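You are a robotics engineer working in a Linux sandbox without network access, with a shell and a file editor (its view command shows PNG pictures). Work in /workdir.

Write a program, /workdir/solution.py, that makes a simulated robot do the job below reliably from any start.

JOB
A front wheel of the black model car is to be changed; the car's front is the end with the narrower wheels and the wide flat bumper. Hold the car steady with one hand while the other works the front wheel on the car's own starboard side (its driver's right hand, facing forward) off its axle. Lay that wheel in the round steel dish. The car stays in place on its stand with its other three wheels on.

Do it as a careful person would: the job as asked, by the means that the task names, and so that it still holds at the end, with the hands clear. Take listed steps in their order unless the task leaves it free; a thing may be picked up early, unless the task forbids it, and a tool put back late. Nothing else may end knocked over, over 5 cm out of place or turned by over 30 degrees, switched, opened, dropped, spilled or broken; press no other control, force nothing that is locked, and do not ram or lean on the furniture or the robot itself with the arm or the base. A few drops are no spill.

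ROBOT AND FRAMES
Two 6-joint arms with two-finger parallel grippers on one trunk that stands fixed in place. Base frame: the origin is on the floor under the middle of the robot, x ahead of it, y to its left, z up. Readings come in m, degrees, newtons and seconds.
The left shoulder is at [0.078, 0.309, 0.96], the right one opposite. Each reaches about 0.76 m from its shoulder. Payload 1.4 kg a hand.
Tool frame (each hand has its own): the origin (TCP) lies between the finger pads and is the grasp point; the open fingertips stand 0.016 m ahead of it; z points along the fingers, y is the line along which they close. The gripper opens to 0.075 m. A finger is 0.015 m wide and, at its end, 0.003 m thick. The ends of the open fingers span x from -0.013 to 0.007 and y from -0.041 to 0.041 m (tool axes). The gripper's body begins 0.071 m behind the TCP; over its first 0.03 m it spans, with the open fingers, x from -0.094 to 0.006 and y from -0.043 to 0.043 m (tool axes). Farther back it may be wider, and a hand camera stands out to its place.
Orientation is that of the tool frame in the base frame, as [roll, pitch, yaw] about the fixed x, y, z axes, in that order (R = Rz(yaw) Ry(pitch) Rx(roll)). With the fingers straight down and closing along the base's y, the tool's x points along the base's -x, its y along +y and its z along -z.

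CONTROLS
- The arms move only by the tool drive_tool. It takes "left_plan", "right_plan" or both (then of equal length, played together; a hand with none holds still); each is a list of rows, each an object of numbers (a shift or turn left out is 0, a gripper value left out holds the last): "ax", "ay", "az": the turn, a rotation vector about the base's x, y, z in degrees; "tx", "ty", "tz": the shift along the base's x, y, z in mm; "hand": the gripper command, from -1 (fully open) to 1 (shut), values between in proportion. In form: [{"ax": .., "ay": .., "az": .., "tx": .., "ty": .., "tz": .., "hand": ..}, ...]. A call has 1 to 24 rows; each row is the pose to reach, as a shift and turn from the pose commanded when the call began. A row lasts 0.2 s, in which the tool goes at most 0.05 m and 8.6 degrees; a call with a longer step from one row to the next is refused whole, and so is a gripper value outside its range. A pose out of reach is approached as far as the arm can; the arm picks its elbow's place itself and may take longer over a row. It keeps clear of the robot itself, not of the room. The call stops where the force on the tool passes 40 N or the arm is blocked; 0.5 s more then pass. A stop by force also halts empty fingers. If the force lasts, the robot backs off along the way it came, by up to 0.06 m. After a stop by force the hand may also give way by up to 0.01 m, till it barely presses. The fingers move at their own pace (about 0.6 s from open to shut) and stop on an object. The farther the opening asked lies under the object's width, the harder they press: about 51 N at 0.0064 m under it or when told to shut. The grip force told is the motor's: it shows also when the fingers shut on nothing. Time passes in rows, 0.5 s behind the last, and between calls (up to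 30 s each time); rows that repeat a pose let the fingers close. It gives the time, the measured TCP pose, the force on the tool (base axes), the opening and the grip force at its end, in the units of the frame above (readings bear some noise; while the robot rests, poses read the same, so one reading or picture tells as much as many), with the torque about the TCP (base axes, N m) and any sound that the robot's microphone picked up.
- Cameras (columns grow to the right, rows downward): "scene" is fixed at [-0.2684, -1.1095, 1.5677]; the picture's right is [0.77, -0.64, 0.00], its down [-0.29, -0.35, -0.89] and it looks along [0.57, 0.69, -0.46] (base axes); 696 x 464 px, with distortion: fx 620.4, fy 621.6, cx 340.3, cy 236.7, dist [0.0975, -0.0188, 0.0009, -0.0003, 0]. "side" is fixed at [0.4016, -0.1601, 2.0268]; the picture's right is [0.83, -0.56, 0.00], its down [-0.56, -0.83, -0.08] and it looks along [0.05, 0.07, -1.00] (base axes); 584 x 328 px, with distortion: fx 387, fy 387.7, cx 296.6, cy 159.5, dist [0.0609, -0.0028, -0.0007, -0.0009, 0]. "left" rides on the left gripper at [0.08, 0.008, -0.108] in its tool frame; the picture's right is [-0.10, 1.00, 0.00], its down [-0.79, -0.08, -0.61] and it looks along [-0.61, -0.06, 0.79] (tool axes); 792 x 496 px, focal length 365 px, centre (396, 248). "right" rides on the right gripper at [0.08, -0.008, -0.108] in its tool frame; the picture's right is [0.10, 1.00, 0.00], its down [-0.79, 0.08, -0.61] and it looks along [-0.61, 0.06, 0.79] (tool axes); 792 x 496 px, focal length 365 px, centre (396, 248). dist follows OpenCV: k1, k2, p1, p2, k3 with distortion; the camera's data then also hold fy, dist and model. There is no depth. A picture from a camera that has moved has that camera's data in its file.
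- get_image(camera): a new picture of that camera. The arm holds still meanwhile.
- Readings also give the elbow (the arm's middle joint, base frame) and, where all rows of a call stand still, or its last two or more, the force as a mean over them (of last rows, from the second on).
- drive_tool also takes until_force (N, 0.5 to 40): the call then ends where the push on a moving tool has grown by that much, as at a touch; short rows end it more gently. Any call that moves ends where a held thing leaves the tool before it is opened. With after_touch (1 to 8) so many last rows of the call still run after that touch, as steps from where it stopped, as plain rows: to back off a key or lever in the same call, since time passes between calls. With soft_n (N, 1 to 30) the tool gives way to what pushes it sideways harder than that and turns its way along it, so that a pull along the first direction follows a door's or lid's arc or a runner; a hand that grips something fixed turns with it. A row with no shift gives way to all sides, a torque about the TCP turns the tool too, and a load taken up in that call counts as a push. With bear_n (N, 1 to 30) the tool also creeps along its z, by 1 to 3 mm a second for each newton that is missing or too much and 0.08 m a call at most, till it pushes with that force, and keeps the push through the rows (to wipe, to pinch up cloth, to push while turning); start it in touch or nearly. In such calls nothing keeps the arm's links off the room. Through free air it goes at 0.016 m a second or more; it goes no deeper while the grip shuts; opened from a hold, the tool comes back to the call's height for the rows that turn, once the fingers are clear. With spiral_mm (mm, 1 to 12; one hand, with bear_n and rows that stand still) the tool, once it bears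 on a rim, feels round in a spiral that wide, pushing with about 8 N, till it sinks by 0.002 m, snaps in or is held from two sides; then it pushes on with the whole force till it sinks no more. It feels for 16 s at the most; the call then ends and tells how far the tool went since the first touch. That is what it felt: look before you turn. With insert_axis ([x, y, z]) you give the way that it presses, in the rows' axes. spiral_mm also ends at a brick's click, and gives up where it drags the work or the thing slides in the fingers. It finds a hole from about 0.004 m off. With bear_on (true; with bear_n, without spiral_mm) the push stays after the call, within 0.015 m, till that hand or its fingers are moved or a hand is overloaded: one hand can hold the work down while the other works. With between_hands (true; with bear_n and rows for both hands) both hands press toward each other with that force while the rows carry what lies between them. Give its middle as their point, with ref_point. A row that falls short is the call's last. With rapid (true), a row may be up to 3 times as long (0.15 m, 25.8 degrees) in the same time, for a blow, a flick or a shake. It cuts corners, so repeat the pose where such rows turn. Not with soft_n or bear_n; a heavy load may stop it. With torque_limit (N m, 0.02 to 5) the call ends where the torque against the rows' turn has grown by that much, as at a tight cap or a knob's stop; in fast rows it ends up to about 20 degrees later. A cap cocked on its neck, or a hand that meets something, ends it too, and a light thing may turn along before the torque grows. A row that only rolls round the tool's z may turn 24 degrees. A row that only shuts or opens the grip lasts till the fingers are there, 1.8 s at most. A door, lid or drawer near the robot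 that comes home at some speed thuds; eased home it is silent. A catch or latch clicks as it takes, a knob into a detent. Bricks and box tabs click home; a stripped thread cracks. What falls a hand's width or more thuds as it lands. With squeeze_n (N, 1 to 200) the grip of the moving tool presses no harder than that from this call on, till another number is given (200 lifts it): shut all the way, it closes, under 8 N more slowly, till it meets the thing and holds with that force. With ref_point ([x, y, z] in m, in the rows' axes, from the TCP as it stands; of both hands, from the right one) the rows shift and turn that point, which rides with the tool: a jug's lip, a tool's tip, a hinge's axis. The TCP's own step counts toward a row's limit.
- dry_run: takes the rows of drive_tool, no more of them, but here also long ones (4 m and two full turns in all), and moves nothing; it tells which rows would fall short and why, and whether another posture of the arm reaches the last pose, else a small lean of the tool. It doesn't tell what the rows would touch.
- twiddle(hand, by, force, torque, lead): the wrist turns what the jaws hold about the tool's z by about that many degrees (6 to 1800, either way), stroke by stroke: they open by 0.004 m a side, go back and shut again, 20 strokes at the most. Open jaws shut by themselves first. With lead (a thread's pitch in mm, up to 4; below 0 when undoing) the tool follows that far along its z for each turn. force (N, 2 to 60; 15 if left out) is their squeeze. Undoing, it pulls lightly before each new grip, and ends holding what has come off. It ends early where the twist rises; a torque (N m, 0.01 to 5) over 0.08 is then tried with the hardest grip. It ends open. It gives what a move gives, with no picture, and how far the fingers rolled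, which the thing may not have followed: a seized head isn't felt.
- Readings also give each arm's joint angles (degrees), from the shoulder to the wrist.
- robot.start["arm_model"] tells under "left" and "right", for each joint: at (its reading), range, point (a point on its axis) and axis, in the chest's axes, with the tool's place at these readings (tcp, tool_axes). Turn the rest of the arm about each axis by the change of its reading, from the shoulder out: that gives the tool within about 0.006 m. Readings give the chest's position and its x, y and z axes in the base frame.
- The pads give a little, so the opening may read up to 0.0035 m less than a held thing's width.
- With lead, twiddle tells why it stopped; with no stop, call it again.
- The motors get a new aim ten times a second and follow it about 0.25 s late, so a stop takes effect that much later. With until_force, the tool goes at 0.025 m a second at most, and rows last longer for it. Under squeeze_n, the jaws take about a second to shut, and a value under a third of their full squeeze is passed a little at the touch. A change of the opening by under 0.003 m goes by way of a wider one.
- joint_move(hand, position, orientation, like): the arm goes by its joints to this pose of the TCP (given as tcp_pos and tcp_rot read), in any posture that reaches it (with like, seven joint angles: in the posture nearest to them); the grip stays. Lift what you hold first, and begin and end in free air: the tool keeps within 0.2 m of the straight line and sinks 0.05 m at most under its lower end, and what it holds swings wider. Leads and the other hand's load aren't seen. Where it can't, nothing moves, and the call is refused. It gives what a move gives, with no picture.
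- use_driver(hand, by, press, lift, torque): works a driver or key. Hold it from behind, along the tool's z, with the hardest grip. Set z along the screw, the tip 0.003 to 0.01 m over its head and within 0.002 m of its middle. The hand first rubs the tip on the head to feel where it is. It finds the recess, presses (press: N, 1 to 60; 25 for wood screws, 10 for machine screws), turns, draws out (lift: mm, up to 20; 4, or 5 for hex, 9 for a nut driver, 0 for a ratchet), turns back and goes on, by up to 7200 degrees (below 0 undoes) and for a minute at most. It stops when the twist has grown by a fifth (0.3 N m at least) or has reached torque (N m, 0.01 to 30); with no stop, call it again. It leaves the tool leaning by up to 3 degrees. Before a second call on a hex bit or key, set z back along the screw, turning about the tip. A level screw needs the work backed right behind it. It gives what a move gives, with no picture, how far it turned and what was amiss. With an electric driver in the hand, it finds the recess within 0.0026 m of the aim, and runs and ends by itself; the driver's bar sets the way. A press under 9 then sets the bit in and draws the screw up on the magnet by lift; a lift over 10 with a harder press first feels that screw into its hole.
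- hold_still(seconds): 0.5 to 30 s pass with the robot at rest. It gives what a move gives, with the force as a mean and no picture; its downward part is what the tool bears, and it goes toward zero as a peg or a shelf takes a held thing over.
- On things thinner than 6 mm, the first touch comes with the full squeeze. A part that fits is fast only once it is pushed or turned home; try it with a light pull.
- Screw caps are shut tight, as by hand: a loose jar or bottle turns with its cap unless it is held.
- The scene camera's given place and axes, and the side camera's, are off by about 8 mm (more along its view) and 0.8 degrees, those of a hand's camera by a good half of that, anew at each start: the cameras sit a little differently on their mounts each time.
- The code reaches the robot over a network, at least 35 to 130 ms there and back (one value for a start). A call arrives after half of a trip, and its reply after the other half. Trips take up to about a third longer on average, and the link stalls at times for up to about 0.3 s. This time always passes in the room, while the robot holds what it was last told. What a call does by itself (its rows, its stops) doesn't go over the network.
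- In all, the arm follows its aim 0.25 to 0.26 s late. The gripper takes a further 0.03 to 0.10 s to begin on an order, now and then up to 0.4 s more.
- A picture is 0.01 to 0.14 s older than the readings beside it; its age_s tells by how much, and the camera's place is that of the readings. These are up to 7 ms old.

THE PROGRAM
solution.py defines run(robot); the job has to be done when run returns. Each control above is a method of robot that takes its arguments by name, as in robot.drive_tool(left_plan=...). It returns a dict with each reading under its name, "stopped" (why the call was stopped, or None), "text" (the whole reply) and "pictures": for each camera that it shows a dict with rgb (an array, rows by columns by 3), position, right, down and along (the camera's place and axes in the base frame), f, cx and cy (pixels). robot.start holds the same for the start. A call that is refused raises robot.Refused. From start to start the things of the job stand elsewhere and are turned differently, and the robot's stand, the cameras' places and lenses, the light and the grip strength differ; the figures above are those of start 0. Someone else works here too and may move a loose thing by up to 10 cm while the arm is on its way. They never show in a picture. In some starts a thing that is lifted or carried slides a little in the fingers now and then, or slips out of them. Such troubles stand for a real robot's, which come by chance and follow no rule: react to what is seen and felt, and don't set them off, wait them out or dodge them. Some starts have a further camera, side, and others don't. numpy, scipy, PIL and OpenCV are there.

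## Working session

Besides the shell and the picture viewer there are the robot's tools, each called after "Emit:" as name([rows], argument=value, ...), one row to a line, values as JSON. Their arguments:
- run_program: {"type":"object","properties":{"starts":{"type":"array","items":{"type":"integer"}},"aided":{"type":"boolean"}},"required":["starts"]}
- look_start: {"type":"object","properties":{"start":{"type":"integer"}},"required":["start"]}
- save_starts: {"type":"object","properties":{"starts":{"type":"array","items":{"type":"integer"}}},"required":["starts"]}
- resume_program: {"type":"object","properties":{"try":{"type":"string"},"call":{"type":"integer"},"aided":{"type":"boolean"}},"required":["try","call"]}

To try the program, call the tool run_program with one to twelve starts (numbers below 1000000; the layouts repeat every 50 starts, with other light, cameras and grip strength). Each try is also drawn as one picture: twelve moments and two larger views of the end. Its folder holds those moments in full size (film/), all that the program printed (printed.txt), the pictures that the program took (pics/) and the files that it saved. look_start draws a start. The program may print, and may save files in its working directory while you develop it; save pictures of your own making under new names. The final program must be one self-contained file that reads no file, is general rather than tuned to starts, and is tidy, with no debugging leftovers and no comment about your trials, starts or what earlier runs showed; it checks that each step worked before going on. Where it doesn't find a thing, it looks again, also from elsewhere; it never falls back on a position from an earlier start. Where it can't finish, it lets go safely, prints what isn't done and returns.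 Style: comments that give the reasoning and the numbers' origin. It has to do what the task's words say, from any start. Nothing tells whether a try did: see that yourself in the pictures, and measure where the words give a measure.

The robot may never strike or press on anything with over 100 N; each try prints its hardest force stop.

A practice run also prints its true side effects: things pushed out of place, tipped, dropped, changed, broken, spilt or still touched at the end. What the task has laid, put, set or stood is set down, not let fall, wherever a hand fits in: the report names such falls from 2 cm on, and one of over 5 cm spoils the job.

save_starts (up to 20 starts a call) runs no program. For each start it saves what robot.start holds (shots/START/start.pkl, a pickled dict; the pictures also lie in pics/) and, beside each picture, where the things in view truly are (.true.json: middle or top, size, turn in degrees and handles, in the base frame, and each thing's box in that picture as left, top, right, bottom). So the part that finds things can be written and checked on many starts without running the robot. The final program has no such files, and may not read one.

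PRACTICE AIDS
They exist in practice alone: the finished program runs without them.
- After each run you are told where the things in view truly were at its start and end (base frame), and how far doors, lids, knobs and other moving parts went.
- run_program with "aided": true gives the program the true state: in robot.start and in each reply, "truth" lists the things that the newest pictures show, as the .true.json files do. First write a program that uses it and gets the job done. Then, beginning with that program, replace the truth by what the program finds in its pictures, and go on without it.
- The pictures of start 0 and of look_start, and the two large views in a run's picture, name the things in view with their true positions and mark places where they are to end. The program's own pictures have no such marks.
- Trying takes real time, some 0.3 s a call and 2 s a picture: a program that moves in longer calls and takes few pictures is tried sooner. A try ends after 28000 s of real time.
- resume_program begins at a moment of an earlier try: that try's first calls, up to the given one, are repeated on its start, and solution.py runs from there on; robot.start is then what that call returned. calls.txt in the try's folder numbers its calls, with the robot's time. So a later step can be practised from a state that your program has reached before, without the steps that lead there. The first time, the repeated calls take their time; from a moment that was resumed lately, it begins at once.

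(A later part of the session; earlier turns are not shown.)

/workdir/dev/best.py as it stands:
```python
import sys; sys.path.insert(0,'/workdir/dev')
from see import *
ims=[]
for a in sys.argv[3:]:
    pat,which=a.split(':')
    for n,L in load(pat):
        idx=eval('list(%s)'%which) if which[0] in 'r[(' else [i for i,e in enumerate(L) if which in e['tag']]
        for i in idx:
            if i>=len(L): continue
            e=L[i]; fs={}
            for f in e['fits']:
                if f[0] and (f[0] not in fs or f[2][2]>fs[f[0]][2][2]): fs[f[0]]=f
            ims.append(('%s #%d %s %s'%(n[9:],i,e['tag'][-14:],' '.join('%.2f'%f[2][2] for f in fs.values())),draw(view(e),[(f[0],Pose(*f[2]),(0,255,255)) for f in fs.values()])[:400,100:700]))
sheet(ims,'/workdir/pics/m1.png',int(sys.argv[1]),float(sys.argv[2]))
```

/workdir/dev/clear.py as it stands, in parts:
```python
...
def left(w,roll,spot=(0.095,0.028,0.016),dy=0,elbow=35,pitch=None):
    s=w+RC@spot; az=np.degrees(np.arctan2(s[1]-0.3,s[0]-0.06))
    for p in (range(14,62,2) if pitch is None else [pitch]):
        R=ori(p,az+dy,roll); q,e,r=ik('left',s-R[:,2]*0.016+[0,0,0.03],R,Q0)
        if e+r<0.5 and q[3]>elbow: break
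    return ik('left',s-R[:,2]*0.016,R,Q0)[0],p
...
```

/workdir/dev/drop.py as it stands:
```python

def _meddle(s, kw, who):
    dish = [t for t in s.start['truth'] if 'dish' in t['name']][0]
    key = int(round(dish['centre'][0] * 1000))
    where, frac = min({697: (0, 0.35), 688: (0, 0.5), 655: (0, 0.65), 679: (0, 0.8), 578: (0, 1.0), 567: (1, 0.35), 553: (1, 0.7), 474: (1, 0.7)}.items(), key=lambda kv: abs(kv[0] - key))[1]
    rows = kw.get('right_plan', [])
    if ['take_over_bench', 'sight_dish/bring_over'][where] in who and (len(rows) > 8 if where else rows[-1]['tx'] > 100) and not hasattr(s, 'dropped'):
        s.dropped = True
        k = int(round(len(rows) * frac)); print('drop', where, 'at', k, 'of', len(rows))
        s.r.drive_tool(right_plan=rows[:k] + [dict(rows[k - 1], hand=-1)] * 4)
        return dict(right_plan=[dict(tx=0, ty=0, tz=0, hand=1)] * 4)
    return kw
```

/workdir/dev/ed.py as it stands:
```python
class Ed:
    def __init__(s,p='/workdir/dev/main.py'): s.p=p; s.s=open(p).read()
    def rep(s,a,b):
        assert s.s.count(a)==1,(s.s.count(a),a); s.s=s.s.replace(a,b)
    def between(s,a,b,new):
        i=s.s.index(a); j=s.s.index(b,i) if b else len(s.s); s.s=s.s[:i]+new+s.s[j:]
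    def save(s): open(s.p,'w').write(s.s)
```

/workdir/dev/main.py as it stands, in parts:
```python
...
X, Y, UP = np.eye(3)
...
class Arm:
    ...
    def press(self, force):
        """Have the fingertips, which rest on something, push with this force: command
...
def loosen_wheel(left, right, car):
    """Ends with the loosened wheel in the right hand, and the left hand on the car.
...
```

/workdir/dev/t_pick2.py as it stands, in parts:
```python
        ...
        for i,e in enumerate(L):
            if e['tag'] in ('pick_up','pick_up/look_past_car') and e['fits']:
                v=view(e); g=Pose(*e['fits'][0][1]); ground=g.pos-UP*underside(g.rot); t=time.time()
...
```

Emit:
resume_program(try="047_start324", call=46)

```text
start 324: the program ran to its end; ended at 65 s after 24 calls; force stops 0; side effects: car is still touched; wheel front right is still touched; picture: runs/048_start324/film.png
truly, at the start (base frame, m): model car middle [0.534, 0.019, 0.936], turned -90.0 degrees; right front axle middle [0.422, -0.097, 0.896], turned to -0.0 degrees (shut 0.0, open 360.0); steel parts dish middle [0.525, -0.418, 0.871], turned 178.0 degrees; front wheel middle [0.428, -0.097, 0.896], turned -86.0 degrees; body clip middle [0.481, -0.146, 0.914], turned -65.0 degrees; right body post middle [0.485, -0.145, 0.909], turned to -0.0 degrees (shut -90.0, open 90.0); pliers middle [0.446, -0.227, 0.857], turned -153.0 degrees; red battery lead middle [0.444, -0.021, 0.908]; black battery lead middle [0.45, -0.021, 0.909]; right front battery strap middle [0.449, -0.01, 0.895], turned -90.0 degrees; pliers handle middle [0.439, -0.258, 0.858], turned to 0.0 degrees (shut 0.0, open 32.0); right battery plug middle [0.444, 0.01, 0.907],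 turned 3.0 degrees; car power switch middle [0.49, -0.013, 0.915], slid to 0.0 (shut 0.0, open 0.004); pack A connector middle [0.443, 0.034, 0.907], turned to -0.0 degrees (shut 0.0, open 40.0); battery pack middle [0.438, 0.048, 0.9], turned -87.0 degrees; body clip middle [0.574, -0.137, 0.914], turned -144.0 degrees
truly, at the end (base frame, m): model car middle [0.538, 0.019, 0.936], turned -89.0 degrees; steel parts dish middle [0.525, -0.418, 0.871], turned 178.0 degrees; front wheel middle [0.535, -0.236, 0.951], turned -84.0 degrees; car power switch middle [0.494, -0.015, 0.915], slid to 0.0 (shut 0.0, open 0.004); right front battery strap middle [0.452, -0.013, 0.895], turned -89.0 degrees; right body post middle [0.492, -0.146, 0.909], turned to -0.0 degrees (shut -90.0, open 90.0); right battery plug middle [0.448, 0.007, 0.907], turned 5.0 degrees; body clip middle [0.581, -0.137, 0.914], turned -143.0 degrees; cooling fan middle [0.525, 0.035, 0.916], turned to 0.0 degrees (shut 0.0, open 360.0); pack A connector middle [0.446, 0.032, 0.907], turned to -0.0 degrees (shut 0.0, open 40.0); left body post middle [0.583, -0.141, 0.909], turned to 0.0 degrees (shut -90.0, open 90.0); car stand middle [0.524, 0.017, 0.863], turned -89.0 degrees; battery pack middle [0.441, 0.046, 0.9], turned -85.0 degrees; hex driver middle [0.639, -0.283, 0.859], turned 1.0 degrees; pliers handle middle [0.439, -0.258, 0.858], turned to 0.0 degrees (shut 0.0, open 32.0); pliers middle [0.446, -0.227, 0.857], turned -153.0 degrees
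truly, parts that move: right front axle turns from 0 (shut) to 360 (open) degrees: -0 at the start, -0 to 6.2 on the way, 6.2 at the end; right body post turns from -90 (shut) to 90 (open) degrees: -0 at the start, -0 to -0 on the way, -0 at the end; pliers handle turns from 0 (shut) to 32 (open) degrees: 0 at the start, 0 to 0 on the way, 0 at the end; car power switch slides from 0 (shut) to 4 (open) mm: 0 at the start, 0 to 0 on the way, 0 at the end; pack A connector turns from 0 (shut) to 40 (open) degrees: -0 at the start, -0 to -0 on the way, -0 at the end; spur gear turns from 0 (shut) to 360 (open) degrees: 0 at the start, 0 to 0 on the way, 0 at the end; pinion gear turns from 0 (shut) to 360 (open) degrees: -0 at the start, -0 to -0 on the way, -0 at the end; cooling fan turns from 0 (shut) to 360 (open) degrees: 0 at the start, 0 to 0 on the way, 0 at the end
['stopped', 'text', 't', 'left_tcp_pos', 'left_tcp_rot', 'left_contact_force', 'left_torque', 'left_width', 'left_gripper_force', 'left_joint angles', 'left_elbow', 'right_tcp_pos', 'right_tcp_rot', 'right_contact_force', 'right_torque', 'right_width', 'right_gripper_force', 'right_joint angles', 'right_elbow', "right joints allow a turn about the tool's z of", 'chest position', 'chest axes', 'pictures', 'arm_model']
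0.125 [0.3996, -0.1468, 0.9398] [-2.7, -1.3, -1.4] [0.4851, -0.0677, 0.9258] [-8.9, 1.5, 15.9] [0.028, -0.3139, 1.218] [0.2109, 0.153, 1.143]
0.25 [0.4167, -0.1609, 0.9371] [-4.7, 0.7, -2.7] [0.4854, -0.0678, 0.9258] [-8.8, 1.2, 16.6] [0.0499, -0.303, 1.2219] [0.2109, 0.153, 1.143]
0.375 [0.4358, -0.1752, 0.9411] [-0.7, 0.0, 0.3] [0.4858, -0.0679, 0.9259] [-8.9, 1.5, 16.0] [0.077, -0.296, 1.2242] [0.2109, 0.153, 1.143]
0.5 [0.4543, -0.1863, 0.9421] [-7.1, -1.3, -3.1] [0.4867, -0.0679, 0.926] [-9.4, 1.5, 15.8] [0.1092, -0.2909, 1.2219] [0.2109, 0.1529, 1.142]
0.625 [0.4758, -0.1978, 0.9473] [-7.9, 0.0, -2.1] [0.487, -0.0679, 0.926] [-8.4, 1.8, 16.5] [0.147, -0.2879, 1.215] [0.2109, 0.1529, 1.142]
0.75 [0.493, -0.2119, 0.9492] [-9.3, -1.1, -2.7] [0.4873, -0.0681, 0.9258] [-8.8, 1.5, 16.9] [0.1847, -0.288, 1.202] [0.2109, 0.1529, 1.142]
0.875 [0.5131, -0.2236, 0.9526] [-11.3, 0.1, -3.7] [0.4876, -0.0682, 0.9258] [-8.9, 1.2, 16.1] [0.2292, -0.289, 1.177] [0.2109, 0.1529, 1.142]
1.0 [0.5331, -0.2357, 0.954] [-12.4, 1.5, -3.5] [0.4879, -0.0682, 0.9259] [-8.1, 0.6, 16.9] [0.279, -0.292, 1.133] [0.2109, 0.1529, 1.142]
```

```bash
cd /workdir; cp dev/main.py dev/main_v47.py; python - <<'EOF'
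import sys; sys.path.insert(0,'dev')
from ed import Ed
e=Ed()
e.rep("""        self.seat, axle = loosen_wheel(left, right, car)
""","""        self.seat, axle = loosen_wheel(left, right, car)
        left.press(-UP * 10)  # with the pull gone, a slanting push would slide the stand
""")
e.save()
EOF
cat dev/main.py dev/harness.py dev/drop.py > solution.py
```

```text
(no output)
```

Emit:
run_program(starts=[347,319,321,322,325,341], aided=true)

```text
start 347: the program ran to its end; ended at 192 s after 147 calls; force stops 0; side effects: pliers on the floor; pliers was pushed out of place; pliers was dropped, not set down; picture: runs/049_start347/film.png
truly, at the start (base frame, m): model car middle [0.634, 0.069, 0.936], turned -90.0 degrees; right front axle middle [0.522, -0.048, 0.896], turned to -0.0 degrees (shut 0.0, open 360.0); steel parts dish middle [0.679, -0.482, 0.871], turned -85.0 degrees; rear wheel middle [0.512, 0.244, 0.901], turned -86.0 degrees; right rear battery strap middle [0.543, 0.133, 0.896], turned -90.0 degrees; pack A connector middle [0.543, 0.084, 0.907], turned to -0.0 degrees (shut 0.0, open 40.0); right battery plug middle [0.544, 0.06, 0.907], turned 3.0 degrees; battery pack middle [0.538, 0.098, 0.9], turned -87.0 degrees; red battery lead middle [0.544, 0.029, 0.908]; right front battery strap middle [0.549, 0.04, 0.895], turned -90.0 degrees; pinion gear middle [0.573, 0.168, 0.91], turned to -0.0 degrees (shut 0.0, open 360.0); black battery lead middle [0.55, 0.029, 0.909]; spur gear middle [0.568, 0.201, 0.906], turned to 0.0 degrees (shut 0.0, open 360.0); front wheel middle [0.528, -0.047, 0.896], turned -86.0 degrees; right steering knuckle middle [0.534, -0.047, 0.896], turned to 0.0 degrees (shut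 -14.0, open 14.0); pliers middle [0.546, -0.177, 0.857], turned -153.0 degrees
truly, at the end (base frame, m): model car middle [0.635, 0.069, 0.936], turned -90.0 degrees; right front axle middle [0.523, -0.048, 0.896], turned to 24.5 degrees (shut 0.0, open 360.0); steel parts dish middle [0.679, -0.482, 0.871], turned -85.0 degrees; rear wheel middle [0.512, 0.243, 0.901], turned -86.0 degrees; right rear battery strap middle [0.543, 0.132, 0.896], turned -90.0 degrees; pack A connector middle [0.543, 0.084, 0.907], turned to -0.0 degrees (shut 0.0, open 40.0); right battery plug middle [0.545, 0.059, 0.907], turned 4.0 degrees; pinion gear middle [0.574, 0.167, 0.91], turned to 141.8 degrees (shut 0.0, open 360.0); spur gear middle [0.568, 0.201, 0.906], turned to -49.1 degrees (shut 0.0, open 360.0); battery pack middle [0.538, 0.097, 0.9], turned -86.0 degrees; red battery lead middle [0.545, 0.028, 0.908]; right front battery strap middle [0.549, 0.039, 0.895], turned -90.0 degrees; black battery lead middle [0.551, 0.028, 0.909]; car power switch middle [0.59, 0.036, 0.915], slid to 0.0 (shut 0.0, open 0.004); cooling fan middle [0.622, 0.085, 0.916], turned to 0.0 degrees (shut 0.0, open 360.0); right steering knuckle middle [0.534, -0.048, 0.896], turned to -0.7 degrees (shut -14.0, open 14.0)
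truly, parts that move: right front axle turns from 0 (shut) to 360 (open) degrees: -0 at the start, -0 to 24.6 on the way, 24.5 at the end; pack A connector turns from 0 (shut) to 40 (open) degrees: -0 at the start, -0 to -0 on the way, -0 at the end; pinion gear turns from 0 (shut) to 360 (open) degrees: -0 at the start, -0 to 141.8 on the way, 141.8 at the end; spur gear turns from 0 (shut) to 360 (open) degrees: 0 at the start, -49.1 to 0 on the way, -49.1 at the end; right steering knuckle turns from -14 (shut) to 14 (open) degrees: 0 at the start, -0.7 to 0 on the way, -0.7 at the end; pliers handle turns from 0 (shut) to 32 (open) degrees: 0 at the start, 0 to 0 on the way, 0 at the end; right body post turns from -90 (shut) to 90 (open) degrees: -0 at the start, -0 to -0 on the way, 0 at the end; right rear axle turns from 0 (shut) to 360 (open) degrees: -0 at the start, -0 to -0 on the way, -0 at the end
drop 0 at 6 of 7
Setback: the wheel slipped out of the jaws.
Setback: the jaws cannot be lined up with the wheel.
!! 131.5 right wheel_in_dish/find_dish/stand_by/travel [] None thud
The starboard front wheel is off the car and lies in the dish.

start 319: the program ran to its end; ended at 136 s after 100 calls; force stops 0; side effects: none; picture: runs/049_start319/film.png
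truly, at the start (base frame, m): model car middle [0.584, 0.069, 0.936], turned -90.0 degrees; steel parts dish middle [0.578, -0.362, 0.871], turned 90.0 degrees; rear wheel middle [0.462, 0.244, 0.901], turned -86.0 degrees; right rear battery strap middle [0.493, 0.133, 0.896], turned -90.0 degrees; pack A connector middle [0.493, 0.084, 0.907], turned to -0.0 degrees (shut 0.0, open 40.0); front wheel middle [0.478, -0.047, 0.896], turned -86.0 degrees; right battery plug middle [0.494, 0.06, 0.907], turned 3.0 degrees; battery pack middle [0.488, 0.098, 0.9], turned -87.0 degrees; pliers middle [0.496, -0.177, 0.857], turned -153.0 degrees; pinion gear middle [0.523, 0.168, 0.91], turned to -0.0 degrees (shut 0.0, open 360.0); spur gear middle [0.518, 0.201, 0.906], turned to 0.0 degrees (shut 0.0, open 360.0); right front battery strap middle [0.499, 0.04, 0.895], turned -90.0 degrees; body clip middle [0.531, -0.096, 0.914], turned -65.0 degrees; pliers handle middle [0.489, -0.208, 0.858], turned to 0.0 degrees (shut 0.0, open 32.0); right body post middle [0.535, -0.095, 0.909], turned to -0.0 degrees (shut -90.0, open 90.0); cooling fan middle [0.572, 0.086, 0.916], turned to 0.0 degrees (shut 0.0, open 360.0)
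truly, at the end (base frame, m): model car middle [0.586, 0.069, 0.936], turned -90.0 degrees; right front axle middle [0.474, -0.049, 0.896], turned to 20.7 degrees (shut 0.0, open 360.0); steel parts dish middle [0.578, -0.362, 0.871], turned 90.0 degrees; rear wheel middle [0.462, 0.242, 0.901], turned -86.0 degrees; right rear battery strap middle [0.494, 0.131, 0.896], turned -90.0 degrees; pack A connector middle [0.494, 0.083, 0.907], turned to -0.0 degrees (shut 0.0, open 40.0); pinion gear middle [0.524, 0.167, 0.91], turned to 119.7 degrees (shut 0.0, open 360.0); spur gear middle [0.518, 0.2, 0.906], turned to -41.4 degrees (shut 0.0, open 360.0); right battery plug middle [0.496, 0.058, 0.907], turned 4.0 degrees; battery pack middle [0.489, 0.097, 0.9], turned -86.0 degrees; red battery lead middle [0.496, 0.027, 0.908]; right front battery strap middle [0.5, 0.039, 0.895], turned -90.0 degrees; black battery lead middle [0.502, 0.028, 0.909]; car power switch middle [0.541, 0.036, 0.915], slid to 0.0 (shut 0.0, open 0.004); front wheel middle [0.567, -0.375, 0.899], turned -39.0 degrees; cooling fan middle [0.573, 0.085, 0.916], turned to -0.0 degrees (shut 0.0, open 360.0)
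truly, parts that move: pack A connector turns from 0 (shut) to 40 (open) degrees: -0 at the start, -0 to -0 on the way, -0 at the end; pinion gear turns from 0 (shut) to 360 (open) degrees: -0 at the start, -0 to 119.7 on the way, 119.7 at the end; spur gear turns from 0 (shut) to 360 (open) degrees: 0 at the start, -41.4 to 0 on the way, -41.4 at the end; pliers handle turns from 0 (shut) to 32 (open) degrees: 0 at the start, 0 to 0 on the way, 0 at the end; right body post turns from -90 (shut) to 90 (open) degrees: -0 at the start, -0 to -0 on the way, -0 at the end; cooling fan turns from 0 (shut) to 360 (open) degrees: 0 at the start, 0 to 0 on the way, -0 at the end; right front axle turns from 0 (shut) to 360 (open) degrees: -0 at the start, -0 to 20.8 on the way, 20.7 at the end; right rear axle turns from 0 (shut) to 360 (open) degrees: -0 at the start, -0 to -0 on the way, -0 at the end
drop 0 at 8 of 8
Setback: the wheel slipped out of the jaws.
The starboard front wheel is off the car and lies in the dish.

start 321: the program ran to its end; ended at 139 s after 103 calls; force stops 0; side effects: none; picture: runs/049_start321/film.png
truly, at the start (base frame, m): model car middle [0.634, 0.119, 0.936], turned -90.0 degrees; right front axle middle [0.522, 0.003, 0.896], turned to -0.0 degrees (shut 0.0, open 360.0); steel parts dish middle [0.567, -0.425, 0.871], turned 19.0 degrees; pack A connector middle [0.543, 0.134, 0.907], turned to -0.0 degrees (shut 0.0, open 40.0); right rear battery strap middle [0.543, 0.183, 0.896], turned -90.0 degrees; right rear axle middle [0.508, 0.294, 0.901], turned to -0.0 degrees (shut 0.0, open 360.0); right battery plug middle [0.544, 0.11, 0.907], turned 4.0 degrees; rear wheel middle [0.512, 0.294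, 0.901], turned -86.0 degrees; battery pack middle [0.538, 0.148, 0.9], turned -86.0 degrees; red battery lead middle [0.544, 0.079, 0.908]; right front battery strap middle [0.549, 0.09, 0.895], turned -90.0 degrees; black battery lead middle [0.55, 0.079, 0.909]; pinion gear middle [0.573, 0.218, 0.91], turned to -0.0 degrees (shut 0.0, open 360.0); front wheel middle [0.528, 0.003, 0.896], turned -86.0 degrees; spur gear middle [0.568, 0.251, 0.906], turned to 0.0 degrees (shut 0.0, open 360.0); pliers middle [0.546, -0.127, 0.857], turned -153.0 degrees
truly, at the end (base frame, m): model car middle [0.635, 0.119, 0.936], turned -90.0 degrees; right front axle middle [0.523, 0.002, 0.896], turned to 20.6 degrees (shut 0.0, open 360.0); steel parts dish middle [0.567, -0.426, 0.871], turned 20.0 degrees; pack A connector middle [0.543, 0.134, 0.907], turned to -0.0 degrees (shut 0.0, open 40.0); right rear battery strap middle [0.543, 0.182, 0.896], turned -90.0 degrees; right battery plug middle [0.545, 0.109, 0.907], turned 4.0 degrees; rear wheel middle [0.512, 0.293, 0.901], turned -86.0 degrees; red battery lead middle [0.545, 0.078, 0.907]; battery pack middle [0.539, 0.147, 0.9], turned -86.0 degrees; black battery lead middle [0.551, 0.078, 0.909]; right front battery strap middle [0.55, 0.089, 0.895], turned -90.0 degrees; pinion gear middle [0.574, 0.217, 0.91], turned to 119.2 degrees (shut 0.0, open 360.0); spur gear middle [0.568, 0.251, 0.906], turned to -41.3 degrees (shut 0.0, open 360.0); front wheel middle [0.562, -0.428, 0.881], turned 173.0 degrees; car power switch middle [0.591, 0.086, 0.915], slid to 0.0 (shut 0.0, open 0.004); right steering knuckle middle [0.535, 0.002, 0.896], turned to -0.5 degrees (shut -14.0, open 14.0)
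truly, parts that move: right front axle turns from 0 (shut) to 360 (open) degrees: -0 at the start, -0 to 20.8 on the way, 20.6 at the end; pack A connector turns from 0 (shut) to 40 (open) degrees: -0 at the start, -0 to -0 on the way, -0 at the end; right rear axle turns from 0 (shut) to 360 (open) degrees: -0 at the start, -0 to -0 on the way, -0 at the end; pinion gear turns from 0 (shut) to 360 (open) degrees: -0 at the start, -0 to 119.2 on the way, 119.2 at the end; spur gear turns from 0 (shut) to 360 (open) degrees: 0 at the start, -41.3 to 0 on the way, -41.3 at the end; pliers handle turns from 0 (shut) to 32 (open) degrees: 0 at the start, 0 to 0 on the way, 0 at the end; car power switch slides from 0 (shut) to 4 (open) mm: 0 at the start, 0 to 0 on the way, 0 at the end; cooling fan turns from 0 (shut) to 360 (open) degrees: 0 at the start, 0 to 0 on the way, -0 at the end
drop 1 at 6 of 16
Setback: the wheel slipped out of the jaws.
The starboard front wheel is off the car and lies in the dish.

start 322: the program ran to its end; ended at 90 s after 63 calls; force stops 0; side effects: none; picture: runs/049_start322/film.png
truly, at the start (base frame, m): model car middle [0.584, 0.019, 0.936], turned -90.0 degrees; right front axle middle [0.472, -0.097, 0.896], turned to -0.0 degrees (shut 0.0, open 360.0); steel parts dish middle [0.553, -0.465, 0.871], turned -29.0 degrees; front wheel middle [0.478, -0.097, 0.896], turned -86.0 degrees; right steering knuckle middle [0.484, -0.097, 0.896], turned to 0.0 degrees (shut -14.0, open 14.0); right rear axle middle [0.458, 0.194, 0.901], turned to -0.0 degrees (shut 0.0, open 360.0); rear wheel middle [0.462, 0.194, 0.901], turned -86.0 degrees; pliers middle [0.496, -0.227, 0.857], turned -153.0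 degrees; body clip middle [0.531, -0.146, 0.914], turned -65.0 degrees; right rear battery strap middle [0.493, 0.083, 0.896], turned -90.0 degrees; pack A connector middle [0.493, 0.034, 0.907], turned to -0.0 degrees (shut 0.0, open 40.0); pliers handle middle [0.489, -0.258, 0.858], turned to 0.0 degrees (shut 0.0, open 32.0); right body post middle [0.535, -0.145, 0.909], turned to -0.0 degrees (shut -90.0, open 90.0); red battery lead middle [0.494, -0.021, 0.908]; battery pack middle [0.488, 0.048, 0.9], turned -87.0 degrees; right battery plug middle [0.494, 0.01, 0.907], turned 3.0 degrees
truly, at the end (base frame, m): model car middle [0.585, 0.019, 0.936], turned -90.0 degrees; right front axle middle [0.473, -0.098, 0.896], turned to 27.8 degrees (shut 0.0, open 360.0); steel parts dish middle [0.553, -0.465, 0.871], turned -29.0 degrees; rear wheel middle [0.462, 0.193, 0.901], turned -86.0 degrees; spur gear middle [0.518, 0.15, 0.906], turned to -55.5 degrees (shut 0.0, open 360.0); right rear battery strap middle [0.493, 0.082, 0.896], turned -90.0 degrees; pinion gear middle [0.524, 0.117, 0.91], turned to 160.4 degrees (shut 0.0, open 360.0); pack A connector middle [0.493, 0.033, 0.907], turned to -0.0 degrees (shut 0.0, open 40.0); battery pack middle [0.488, 0.047, 0.9], turned -86.0 degrees; right battery plug middle [0.495, 0.009, 0.907], turned 4.0 degrees; front wheel middle [0.552, -0.446, 0.899], turned 179.0 degrees; red battery lead middle [0.495, -0.022, 0.907]; right front battery strap middle [0.499, -0.011, 0.895], turned -90.0 degrees; black battery lead middle [0.501, -0.022, 0.909]; pliers handle middle [0.489, -0.258, 0.858], turned to 0.0 degrees (shut 0.0, open 32.0); car power switch middle [0.54, -0.014, 0.915], slid to 0.0 (shut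 0.0, open 0.004)
truly, parts that move: right front axle turns from 0 (shut) to 360 (open) degrees: -0 at the start, -0 to 27.8 on the way, 27.8 at the end; right steering knuckle turns from -14 (shut) to 14 (open) degrees: 0 at the start, -0.4 to 0.1 on the way, -0.4 at the end; right rear axle turns from 0 (shut) to 360 (open) degrees: -0 at the start, -0 to -0 on the way, -0 at the end; pack A connector turns from 0 (shut) to 40 (open) degrees: -0 at the start, -0 to -0 on the way, -0 at the end; pliers handle turns from 0 (shut) to 32 (open) degrees: 0 at the start, 0 to 0 on the way, 0 at the end; right body post turns from -90 (shut) to 90 (open) degrees: -0 at the start, -0 to -0 on the way, 0 at the end; spur gear turns from 0 (shut) to 360 (open) degrees: 0 at the start, -55.5 to 0 on the way, -55.5 at the end; pinion gear turns from 0 (shut) to 360 (open) degrees: -0 at the start, -0 to 160.4 on the way, 160.4 at the end
drop 1 at 12 of 17
Setback: the wheel slipped out of the jaws.
The starboard front wheel is off the car and lies in the dish.

start 325: the program ran to its end; ended at 140 s after 101 calls; force stops 0; side effects: none; picture: runs/049_start325/film.png
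truly, at the start (base frame, m): model car middle [0.534, 0.119, 0.936], turned -90.0 degrees; right front axle middle [0.422, 0.003, 0.896], turned to -0.0 degrees (shut 0.0, open 360.0); steel parts dish middle [0.474, -0.369, 0.871], turned 14.0 degrees; right rear battery strap middle [0.443, 0.183, 0.896], turned -90.0 degrees; pack A connector middle [0.443, 0.134, 0.907], turned to -0.0 degrees (shut 0.0, open 40.0); right battery plug middle [0.444, 0.11, 0.907], turned 4.0 degrees; rear wheel middle [0.412, 0.294, 0.901], turned -86.0 degrees; battery pack middle [0.438, 0.148, 0.9], turned -86.0 degrees; right front battery strap middle [0.449, 0.09, 0.895], turned -90.0 degrees; pinion gear middle [0.473, 0.218, 0.91], turned to -0.0 degrees (shut 0.0, open 360.0); spur gear middle [0.468, 0.251, 0.906], turned to 0.0 degrees (shut 0.0, open 360.0); pliers middle [0.446, -0.127, 0.857], turned -153.0 degrees; front wheel middle [0.428, 0.003, 0.896], turned -86.0 degrees; car power switch middle [0.49, 0.087, 0.915], slid to 0.0 (shut 0.0, open 0.004); pliers handle middle [0.439, -0.158, 0.858], turned to 0.0 degrees (shut 0.0, open 32.0); body clip middle [0.481, -0.046, 0.914], turned -65.0 degrees
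truly, at the end (base frame, m): model car middle [0.535, 0.119, 0.936], turned -90.0 degrees; right front axle middle [0.423, 0.002, 0.896], turned to 2.1 degrees (shut 0.0, open 360.0); steel parts dish middle [0.474, -0.369, 0.871], turned 13.0 degrees; pack A connector middle [0.443, 0.134, 0.907], turned to -0.0 degrees (shut 0.0, open 40.0); right rear battery strap middle [0.443, 0.182, 0.896], turned -90.0 degrees; red battery lead middle [0.445, 0.078, 0.908]; black battery lead middle [0.451, 0.078, 0.909]; battery pack middle [0.438, 0.147, 0.9], turned -86.0 degrees; right front battery strap middle [0.449, 0.089, 0.895], turned -90.0 degrees; pinion gear middle [0.473, 0.217, 0.91], turned to 11.9 degrees (shut 0.0, open 360.0); rear wheel middle [0.412, 0.293, 0.901], turned -86.0 degrees; car power switch middle [0.49, 0.086, 0.915], slid to 0.0 (shut 0.0, open 0.004); spur gear middle [0.468, 0.251, 0.906], turned to -4.1 degrees (shut 0.0, open 360.0); front wheel middle [0.47, -0.367, 0.881], turned -69.0 degrees; right steering knuckle middle [0.434, 0.002, 0.896], turned to -0.8 degrees (shut -14.0, open 14.0); car stand middle [0.522, 0.118, 0.863], turned -90.0 degrees
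truly, parts that move: right front axle turns from 0 (shut) to 360 (open) degrees: -0 at the start, -0 to 2.4 on the way, 2.1 at the end; pack A connector turns from 0 (shut) to 40 (open) degrees: -0 at the start, -0 to -0 on the way, -0 at the end; pinion gear turns from 0 (shut) to 360 (open) degrees: -0 at the start, -0 to 11.9 on the way, 11.9 at the end; spur gear turns from 0 (shut) to 360 (open) degrees: 0 at the start, -4.1 to 0 on the way, -4.1 at the end; car power switch slides from 0 (shut) to 4 (open) mm: 0 at the start, 0 to 0 on the way, 0 at the end; pliers handle turns from 0 (shut) to 32 (open) degrees: 0 at the start, 0 to 0 on the way, 0 at the end; right body post turns from -90 (shut) to 90 (open) degrees: -0 at the start, -0 to -0 on the way, 0 at the end; cooling fan turns from 0 (shut) to 360 (open) degrees: 0 at the start, 0 to 0 on the way, 0 at the end
drop 1 at 9 of 13
Setback: the wheel slipped out of the jaws.
The starboard front wheel is off the car and lies in the dish.

start 341: the program ran to its end; ended at 220 s after 139 calls; force stops 0; side effects: none; picture: runs/049_start341/film.png
truly, at the start (base frame, m): model car middle [0.634, 0.019, 0.936], turned -90.0 degrees; right front axle middle [0.522, -0.098, 0.896], turned to -0.0 degrees (shut 0.0, open 360.0); steel parts dish middle [0.655, -0.466, 0.871], turned 108.0 degrees; right rear axle middle [0.508, 0.194, 0.901], turned to -0.0 degrees (shut 0.0, open 360.0); rear wheel middle [0.512, 0.194, 0.901], turned -86.0 degrees; front wheel middle [0.528, -0.097, 0.896], turned -86.0 degrees; right rear battery strap middle [0.543, 0.083, 0.896], turned -90.0 degrees; right steering knuckle middle [0.534, -0.097, 0.896], turned to 0.0 degrees (shut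 -14.0, open 14.0); pack A connector middle [0.543, 0.034, 0.907], turned to -0.0 degrees (shut 0.0, open 40.0); battery pack middle [0.538, 0.048, 0.9], turned -87.0 degrees; spur gear middle [0.568, 0.151, 0.906], turned to 0.0 degrees (shut 0.0, open 360.0); pliers middle [0.546, -0.227, 0.857], turned -153.0 degrees; right battery plug middle [0.544, 0.01, 0.907], turned 3.0 degrees; pinion gear middle [0.573, 0.118, 0.91], turned to -0.0 degrees (shut 0.0, open 360.0); body clip middle [0.581, -0.146, 0.914], turned -65.0 degrees; red battery lead middle [0.544, -0.021, 0.908]
truly, at the end (base frame, m): model car middle [0.635, 0.019, 0.936], turned -90.0 degrees; right front axle middle [0.523, -0.099, 0.896], turned to 24.8 degrees (shut 0.0, open 360.0); steel parts dish middle [0.655, -0.466, 0.871], turned 108.0 degrees; right rear axle middle [0.508, 0.192, 0.901], turned to 24.8 degrees (shut 0.0, open 360.0); rear wheel middle [0.512, 0.193, 0.901], turned -86.0 degrees; right rear battery strap middle [0.543, 0.081, 0.896], turned -90.0 degrees; spur gear middle [0.568, 0.15, 0.906], turned to -49.6 degrees (shut 0.0, open 360.0); pinion gear middle [0.574, 0.117, 0.91], turned to 143.3 degrees (shut 0.0, open 360.0); pack A connector middle [0.543, 0.033, 0.907], turned to -0.0 degrees (shut 0.0, open 40.0); battery pack middle [0.539, 0.047, 0.9], turned -86.0 degrees; right battery plug middle [0.545, 0.008, 0.907], turned 4.0 degrees; red battery lead middle [0.545, -0.022, 0.907]; right front battery strap middle [0.549, -0.011, 0.895], turned -90.0 degrees; black battery lead middle [0.551, -0.022, 0.909]; pliers handle middle [0.539, -0.258, 0.858], turned to 0.0 degrees (shut 0.0, open 32.0); pliers middle [0.546, -0.227, 0.857], turned -153.0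 degrees
truly, parts that move: right front axle turns from 0 (shut) to 360 (open) degrees: -0 at the start, -0 to 24.8 on the way, 24.8 at the end; right rear axle turns from 0 (shut) to 360 (open) degrees: -0 at the start, -0 to 24.8 on the way, 24.8 at the end; right steering knuckle turns from -14 (shut) to 14 (open) degrees: 0 at the start, -0.1 to 0.1 on the way, -0.1 at the end; pack A connector turns from 0 (shut) to 40 (open) degrees: -0 at the start, -0 to -0 on the way, -0 at the end; spur gear turns from 0 (shut) to 360 (open) degrees: 0 at the start, -49.6 to 0 on the way, -49.6 at the end; pinion gear turns from 0 (shut) to 360 (open) degrees: -0 at the start, -0 to 143.3 on the way, 143.3 at the end; pliers handle turns from 0 (shut) to 32 (open) degrees: 0 at the start, 0 to 0 on the way, 0 at the end; right body post turns from -90 (shut) to 90 (open) degrees: -0 at the start, -0 to -0 on the way, -0 at the end
drop 0 at 5 of 7
Setback: the wheel slipped out of the jaws.
Setback: the wheel is not to be seen.
The starboard front wheel is off the car and lies in the dish.
```

```bash
cd /workdir; awk '/pick_up/{p=1} p' runs/049_start347/notes.txt | sed -E 's/ q\[[^]]*\]//; s/pick_up\///' | cut -c1-150 | head -44; python dev/best.py 3 0.8 '049_start347:pick_up'
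```

```text
87.2 r travel d[216, 167, -147] -> [0.5407, -0.2336, 0.9686] F[-7.4, -0.6, -1.8] w0.0750 
    #15 look_past_car LOOSE_WHEEL [ 0.6381 -0.195   0.8661] 0.81 d[-6. 20. -7.] r[  6.5  91.6 -22. ]
    #15 look_past_car LOOSE_WHEEL [ 0.621  -0.2074  0.8703] 0.64 d[-24.   7. -20.] r[ -6.4 -14.6  -6.9]
    #15 look_past_car LOOSE_WHEEL [ 0.623  -0.2075  0.8697] 0.60 d[-22.   7. -21.] r[-4.3  3.7 49.8]
    #15 look_past_car LOOSE_WHEEL [ 0.6294 -0.2018  0.8665] 0.70 d[-15.  13. -24.] r[-16.8  -5.7  78.8]
    #15 look_past_car LOOSE_WHEEL [ 0.6158 -0.2001  0.8758] 0.60 d[-29.  15. -15.] r[ 33.6   7.4 128.9]
    #15 look_past_car LOOSE_WHEEL [ 0.6244 -0.2061  0.8684] 0.60 d[-20.   9. -24.] r[ 0.7 46.  -6.2]
    #15 look_past_car LOOSE_WHEEL [ 0.6225 -0.2047  0.8693] 0.61 d[-22.  10. -23.] r[-31.1  34.5  37.3]
    #15 look_past_car LOOSE_WHEEL [ 0.6184 -0.2058  0.8723] 0.60 d[-26.   9. -20.] r[-36.7  34.  103.9]
    #15 look_past_car LOOSE_WHEEL [ 0.5845 -0.2033  0.8995] 0.58 d[-60.  12.   7.] r[-47.1   2.2 153.1]
    #15 look_past_car LOOSE_WHEEL [ 0.608  -0.2128  0.8846] 0.48 d[-37.   2.  -8.] r[  58.2   25.7 -115. ]
    #15 look_past_car LOOSE_WHEEL [ 0.637  -0.1936  0.8664] 0.68 d[ -8.  21. -26.] r[  2.3  29.3 -39.6]
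94.0 r travel d[55, 31, -29] -> [0.6016, -0.2035, 0.944] F[6.5, 1.2, 2.9] w0.0750 
    #16 look_past_car LOOSE_WHEEL [ 0.6376 -0.1885  0.8654] 0.72 d[-1.  6. -8.] r[ -1.3  95.3 -11.9]
    #16 look_past_car LOOSE_WHEEL [ 0.6219 -0.2012  0.8703] 0.55 d[-16.  -6. -20.] r[-6.9  0.5 -7.5]
    #16 look_past_car LOOSE_WHEEL [ 0.6196 -0.204   0.8728] 0.57 d[-19.  -9. -18.] r[ 4.2  0.1 48.2]
    #16 look_past_car LOOSE_WHEEL [ 0.6352 -0.1931  0.8655] 0.59 d[ -3.   2. -25.] r[-24.4  -1.4  78.9]
    #16 look_past_car LOOSE_WHEEL [ 0.6328 -0.1878  0.8676] 0.63 d[ -5.   7. -23.] r[ 31.7   2.6 144.6]
    #16 look_past_car LOOSE_WHEEL [ 0.6242 -0.2036  0.8716] 0.57 d[-14.  -9. -21.] r[-2.8 38.4  2.3]
    #16 look_past_car LOOSE_WHEEL [ 0.6223 -0.1994  0.871 ] 0.56 d[-16.  -4. -22.] r[-24.5  37.   40.3]
    #16 look_past_car LOOSE_WHEEL [ 0.6195 -0.2019  0.8748] 0.55 d[-19.  -7. -18.] r[-37.9  18.3 106.6]
    #16 look_past_car LOOSE_WHEEL [ 0.581  -0.2007  0.9097] 0.47 d[-57.  -6.  17.] r[  59.3   29.8 -145.8]
    #16 look_past_car LOOSE_WHEEL [ 0.6216 -0.2016  0.8725] 0.48 d[-16.  -7. -20.] r[  45.4   19.8 -105.1]
    #16 look_past_car LOOSE_WHEEL [ 0.6324 -0.1888  0.8694] 0.61 d[ -6.   6. -23.] r[  3.3  29.3 -40.5]
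100.0 r grip_wheel/sight/settle/travel d[8, 8, -45] -> [0.6084, -0.1954, 0.9016] F[-7.0, -1.8, 0.5] w0.0750 
100.9 r grip_wheel/sight/settle/nudge d[1, 0, -1] -> [0.609, -0.1952, 0.8997] F[-1.4, -1.6, 1.6] w0.0750 
    #17 grip_wheel/sight LOOSE_WHEEL [ 0.6357 -0.1868  0.8672] 0.80 d[-2.  2.  2.] r[ -0.6  92.8 -11.1]
102.6 r grip_wheel/settle/travel d[-35, -12, 7] -> [0.5729, -0.2053, 0.8929] F[7.6, 2.1, 0.1] w0.0750 
103.4 r grip_wheel/settle/nudge d[1, -1, 5] -> [0.5722, -0.2057, 0.8933] F[-1.2, -0.5, -3.2] w0.0750 
104.3 r grip_wheel/settle/nudge d[1, 0, 5] -> [0.5746, -0.2053, 0.9001] F[3.4, 1.4, -1.9] w0.0750 
105.1 r grip_wheel/settle/nudge d[0, -1, 5] -> [0.5737, -0.2059, 0.9025] F[-0.9, 0.8, -1.9] w0.0750 
106.0 r grip_wheel/settle/nudge d[1, -1, 3] -> [0.5743, -0.2063, 0.9054] F[-6.4, -1.0, -3.1] w0.0750 
107.5 r grip_wheel/sight/settle/travel d[30, 7, -32] -> [0.6034, -0.2009, 0.8872] F[-12.1, -2.9, -1.9] w0.0750 
108.3 r grip_wheel/sight/settle/nudge d[0, 1, -5] -> [0.6058, -0.2004, 0.8858] F[-7.1, -1.2, 0.3] w0.0750 
109.2 r grip_wheel/sight/settle/nudge d[-1, 1, -5] -> [0.6071, -0.1993, 0.884] F[1.4, 0.9, 2.5] w0.0750 
110.0 r grip_wheel/sight/settle/nudge d[-1, 0, -5] -> [0.6073, -0.1985, 0.8826] F[8.6, 1.0, 4.6] w0.0749 
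111.0 r grip_wheel/sight/settle/nudge d[-2, 0, -5] -> [0.6076, -0.1987, 0.8823] F[8.3, 2.3, 5.5] w0.0749 
    #18 grip_wheel/sight LOOSE_WHEEL [ 0.6354 -0.1874  0.8656] 0.71 d[-0. -1. -2.] r[ -1.4  94.9 -10.8]
112.3 r grip_wheel/sight/settle/travel d[18, 7, -14] -> [0.6289, -0.1904, 0.8808] F[-10.5, -3.5, 4.5] w0.0749 
113.2 r grip_wheel/sight/settle/nudge d[-1, 0, -5] -> [0.63, -0.1901, 0.881] F[7.6, 2.0, 8.5] w0.0749 
114.0 r grip_wheel/sight/settle/nudge d[-2, 0, -5] -> [0.6316, -0.1897, 0.8803] F[3.0, 0.4, 10.7] w0.0749 
114.9 r grip_wheel/sight/settle/nudge d[-2, -1, -4] -> [0.6325, -0.1883, 0.8804] F[6.2, 0.8, 10.2] w0.0749 
115.7 r grip_wheel/sight/settle/nudge d[-3, -1, -4] -> [0.6326, -0.188, 0.8802] F[6.6, 0.2, 10.9] w0.0749 
    #19 grip_wheel/sight LOOSE_WHEEL [ 0.6401 -0.188   0.8665] 0.82 d[ 5. -1.  1.] r[ 0.1 92.3 -8.8]
```

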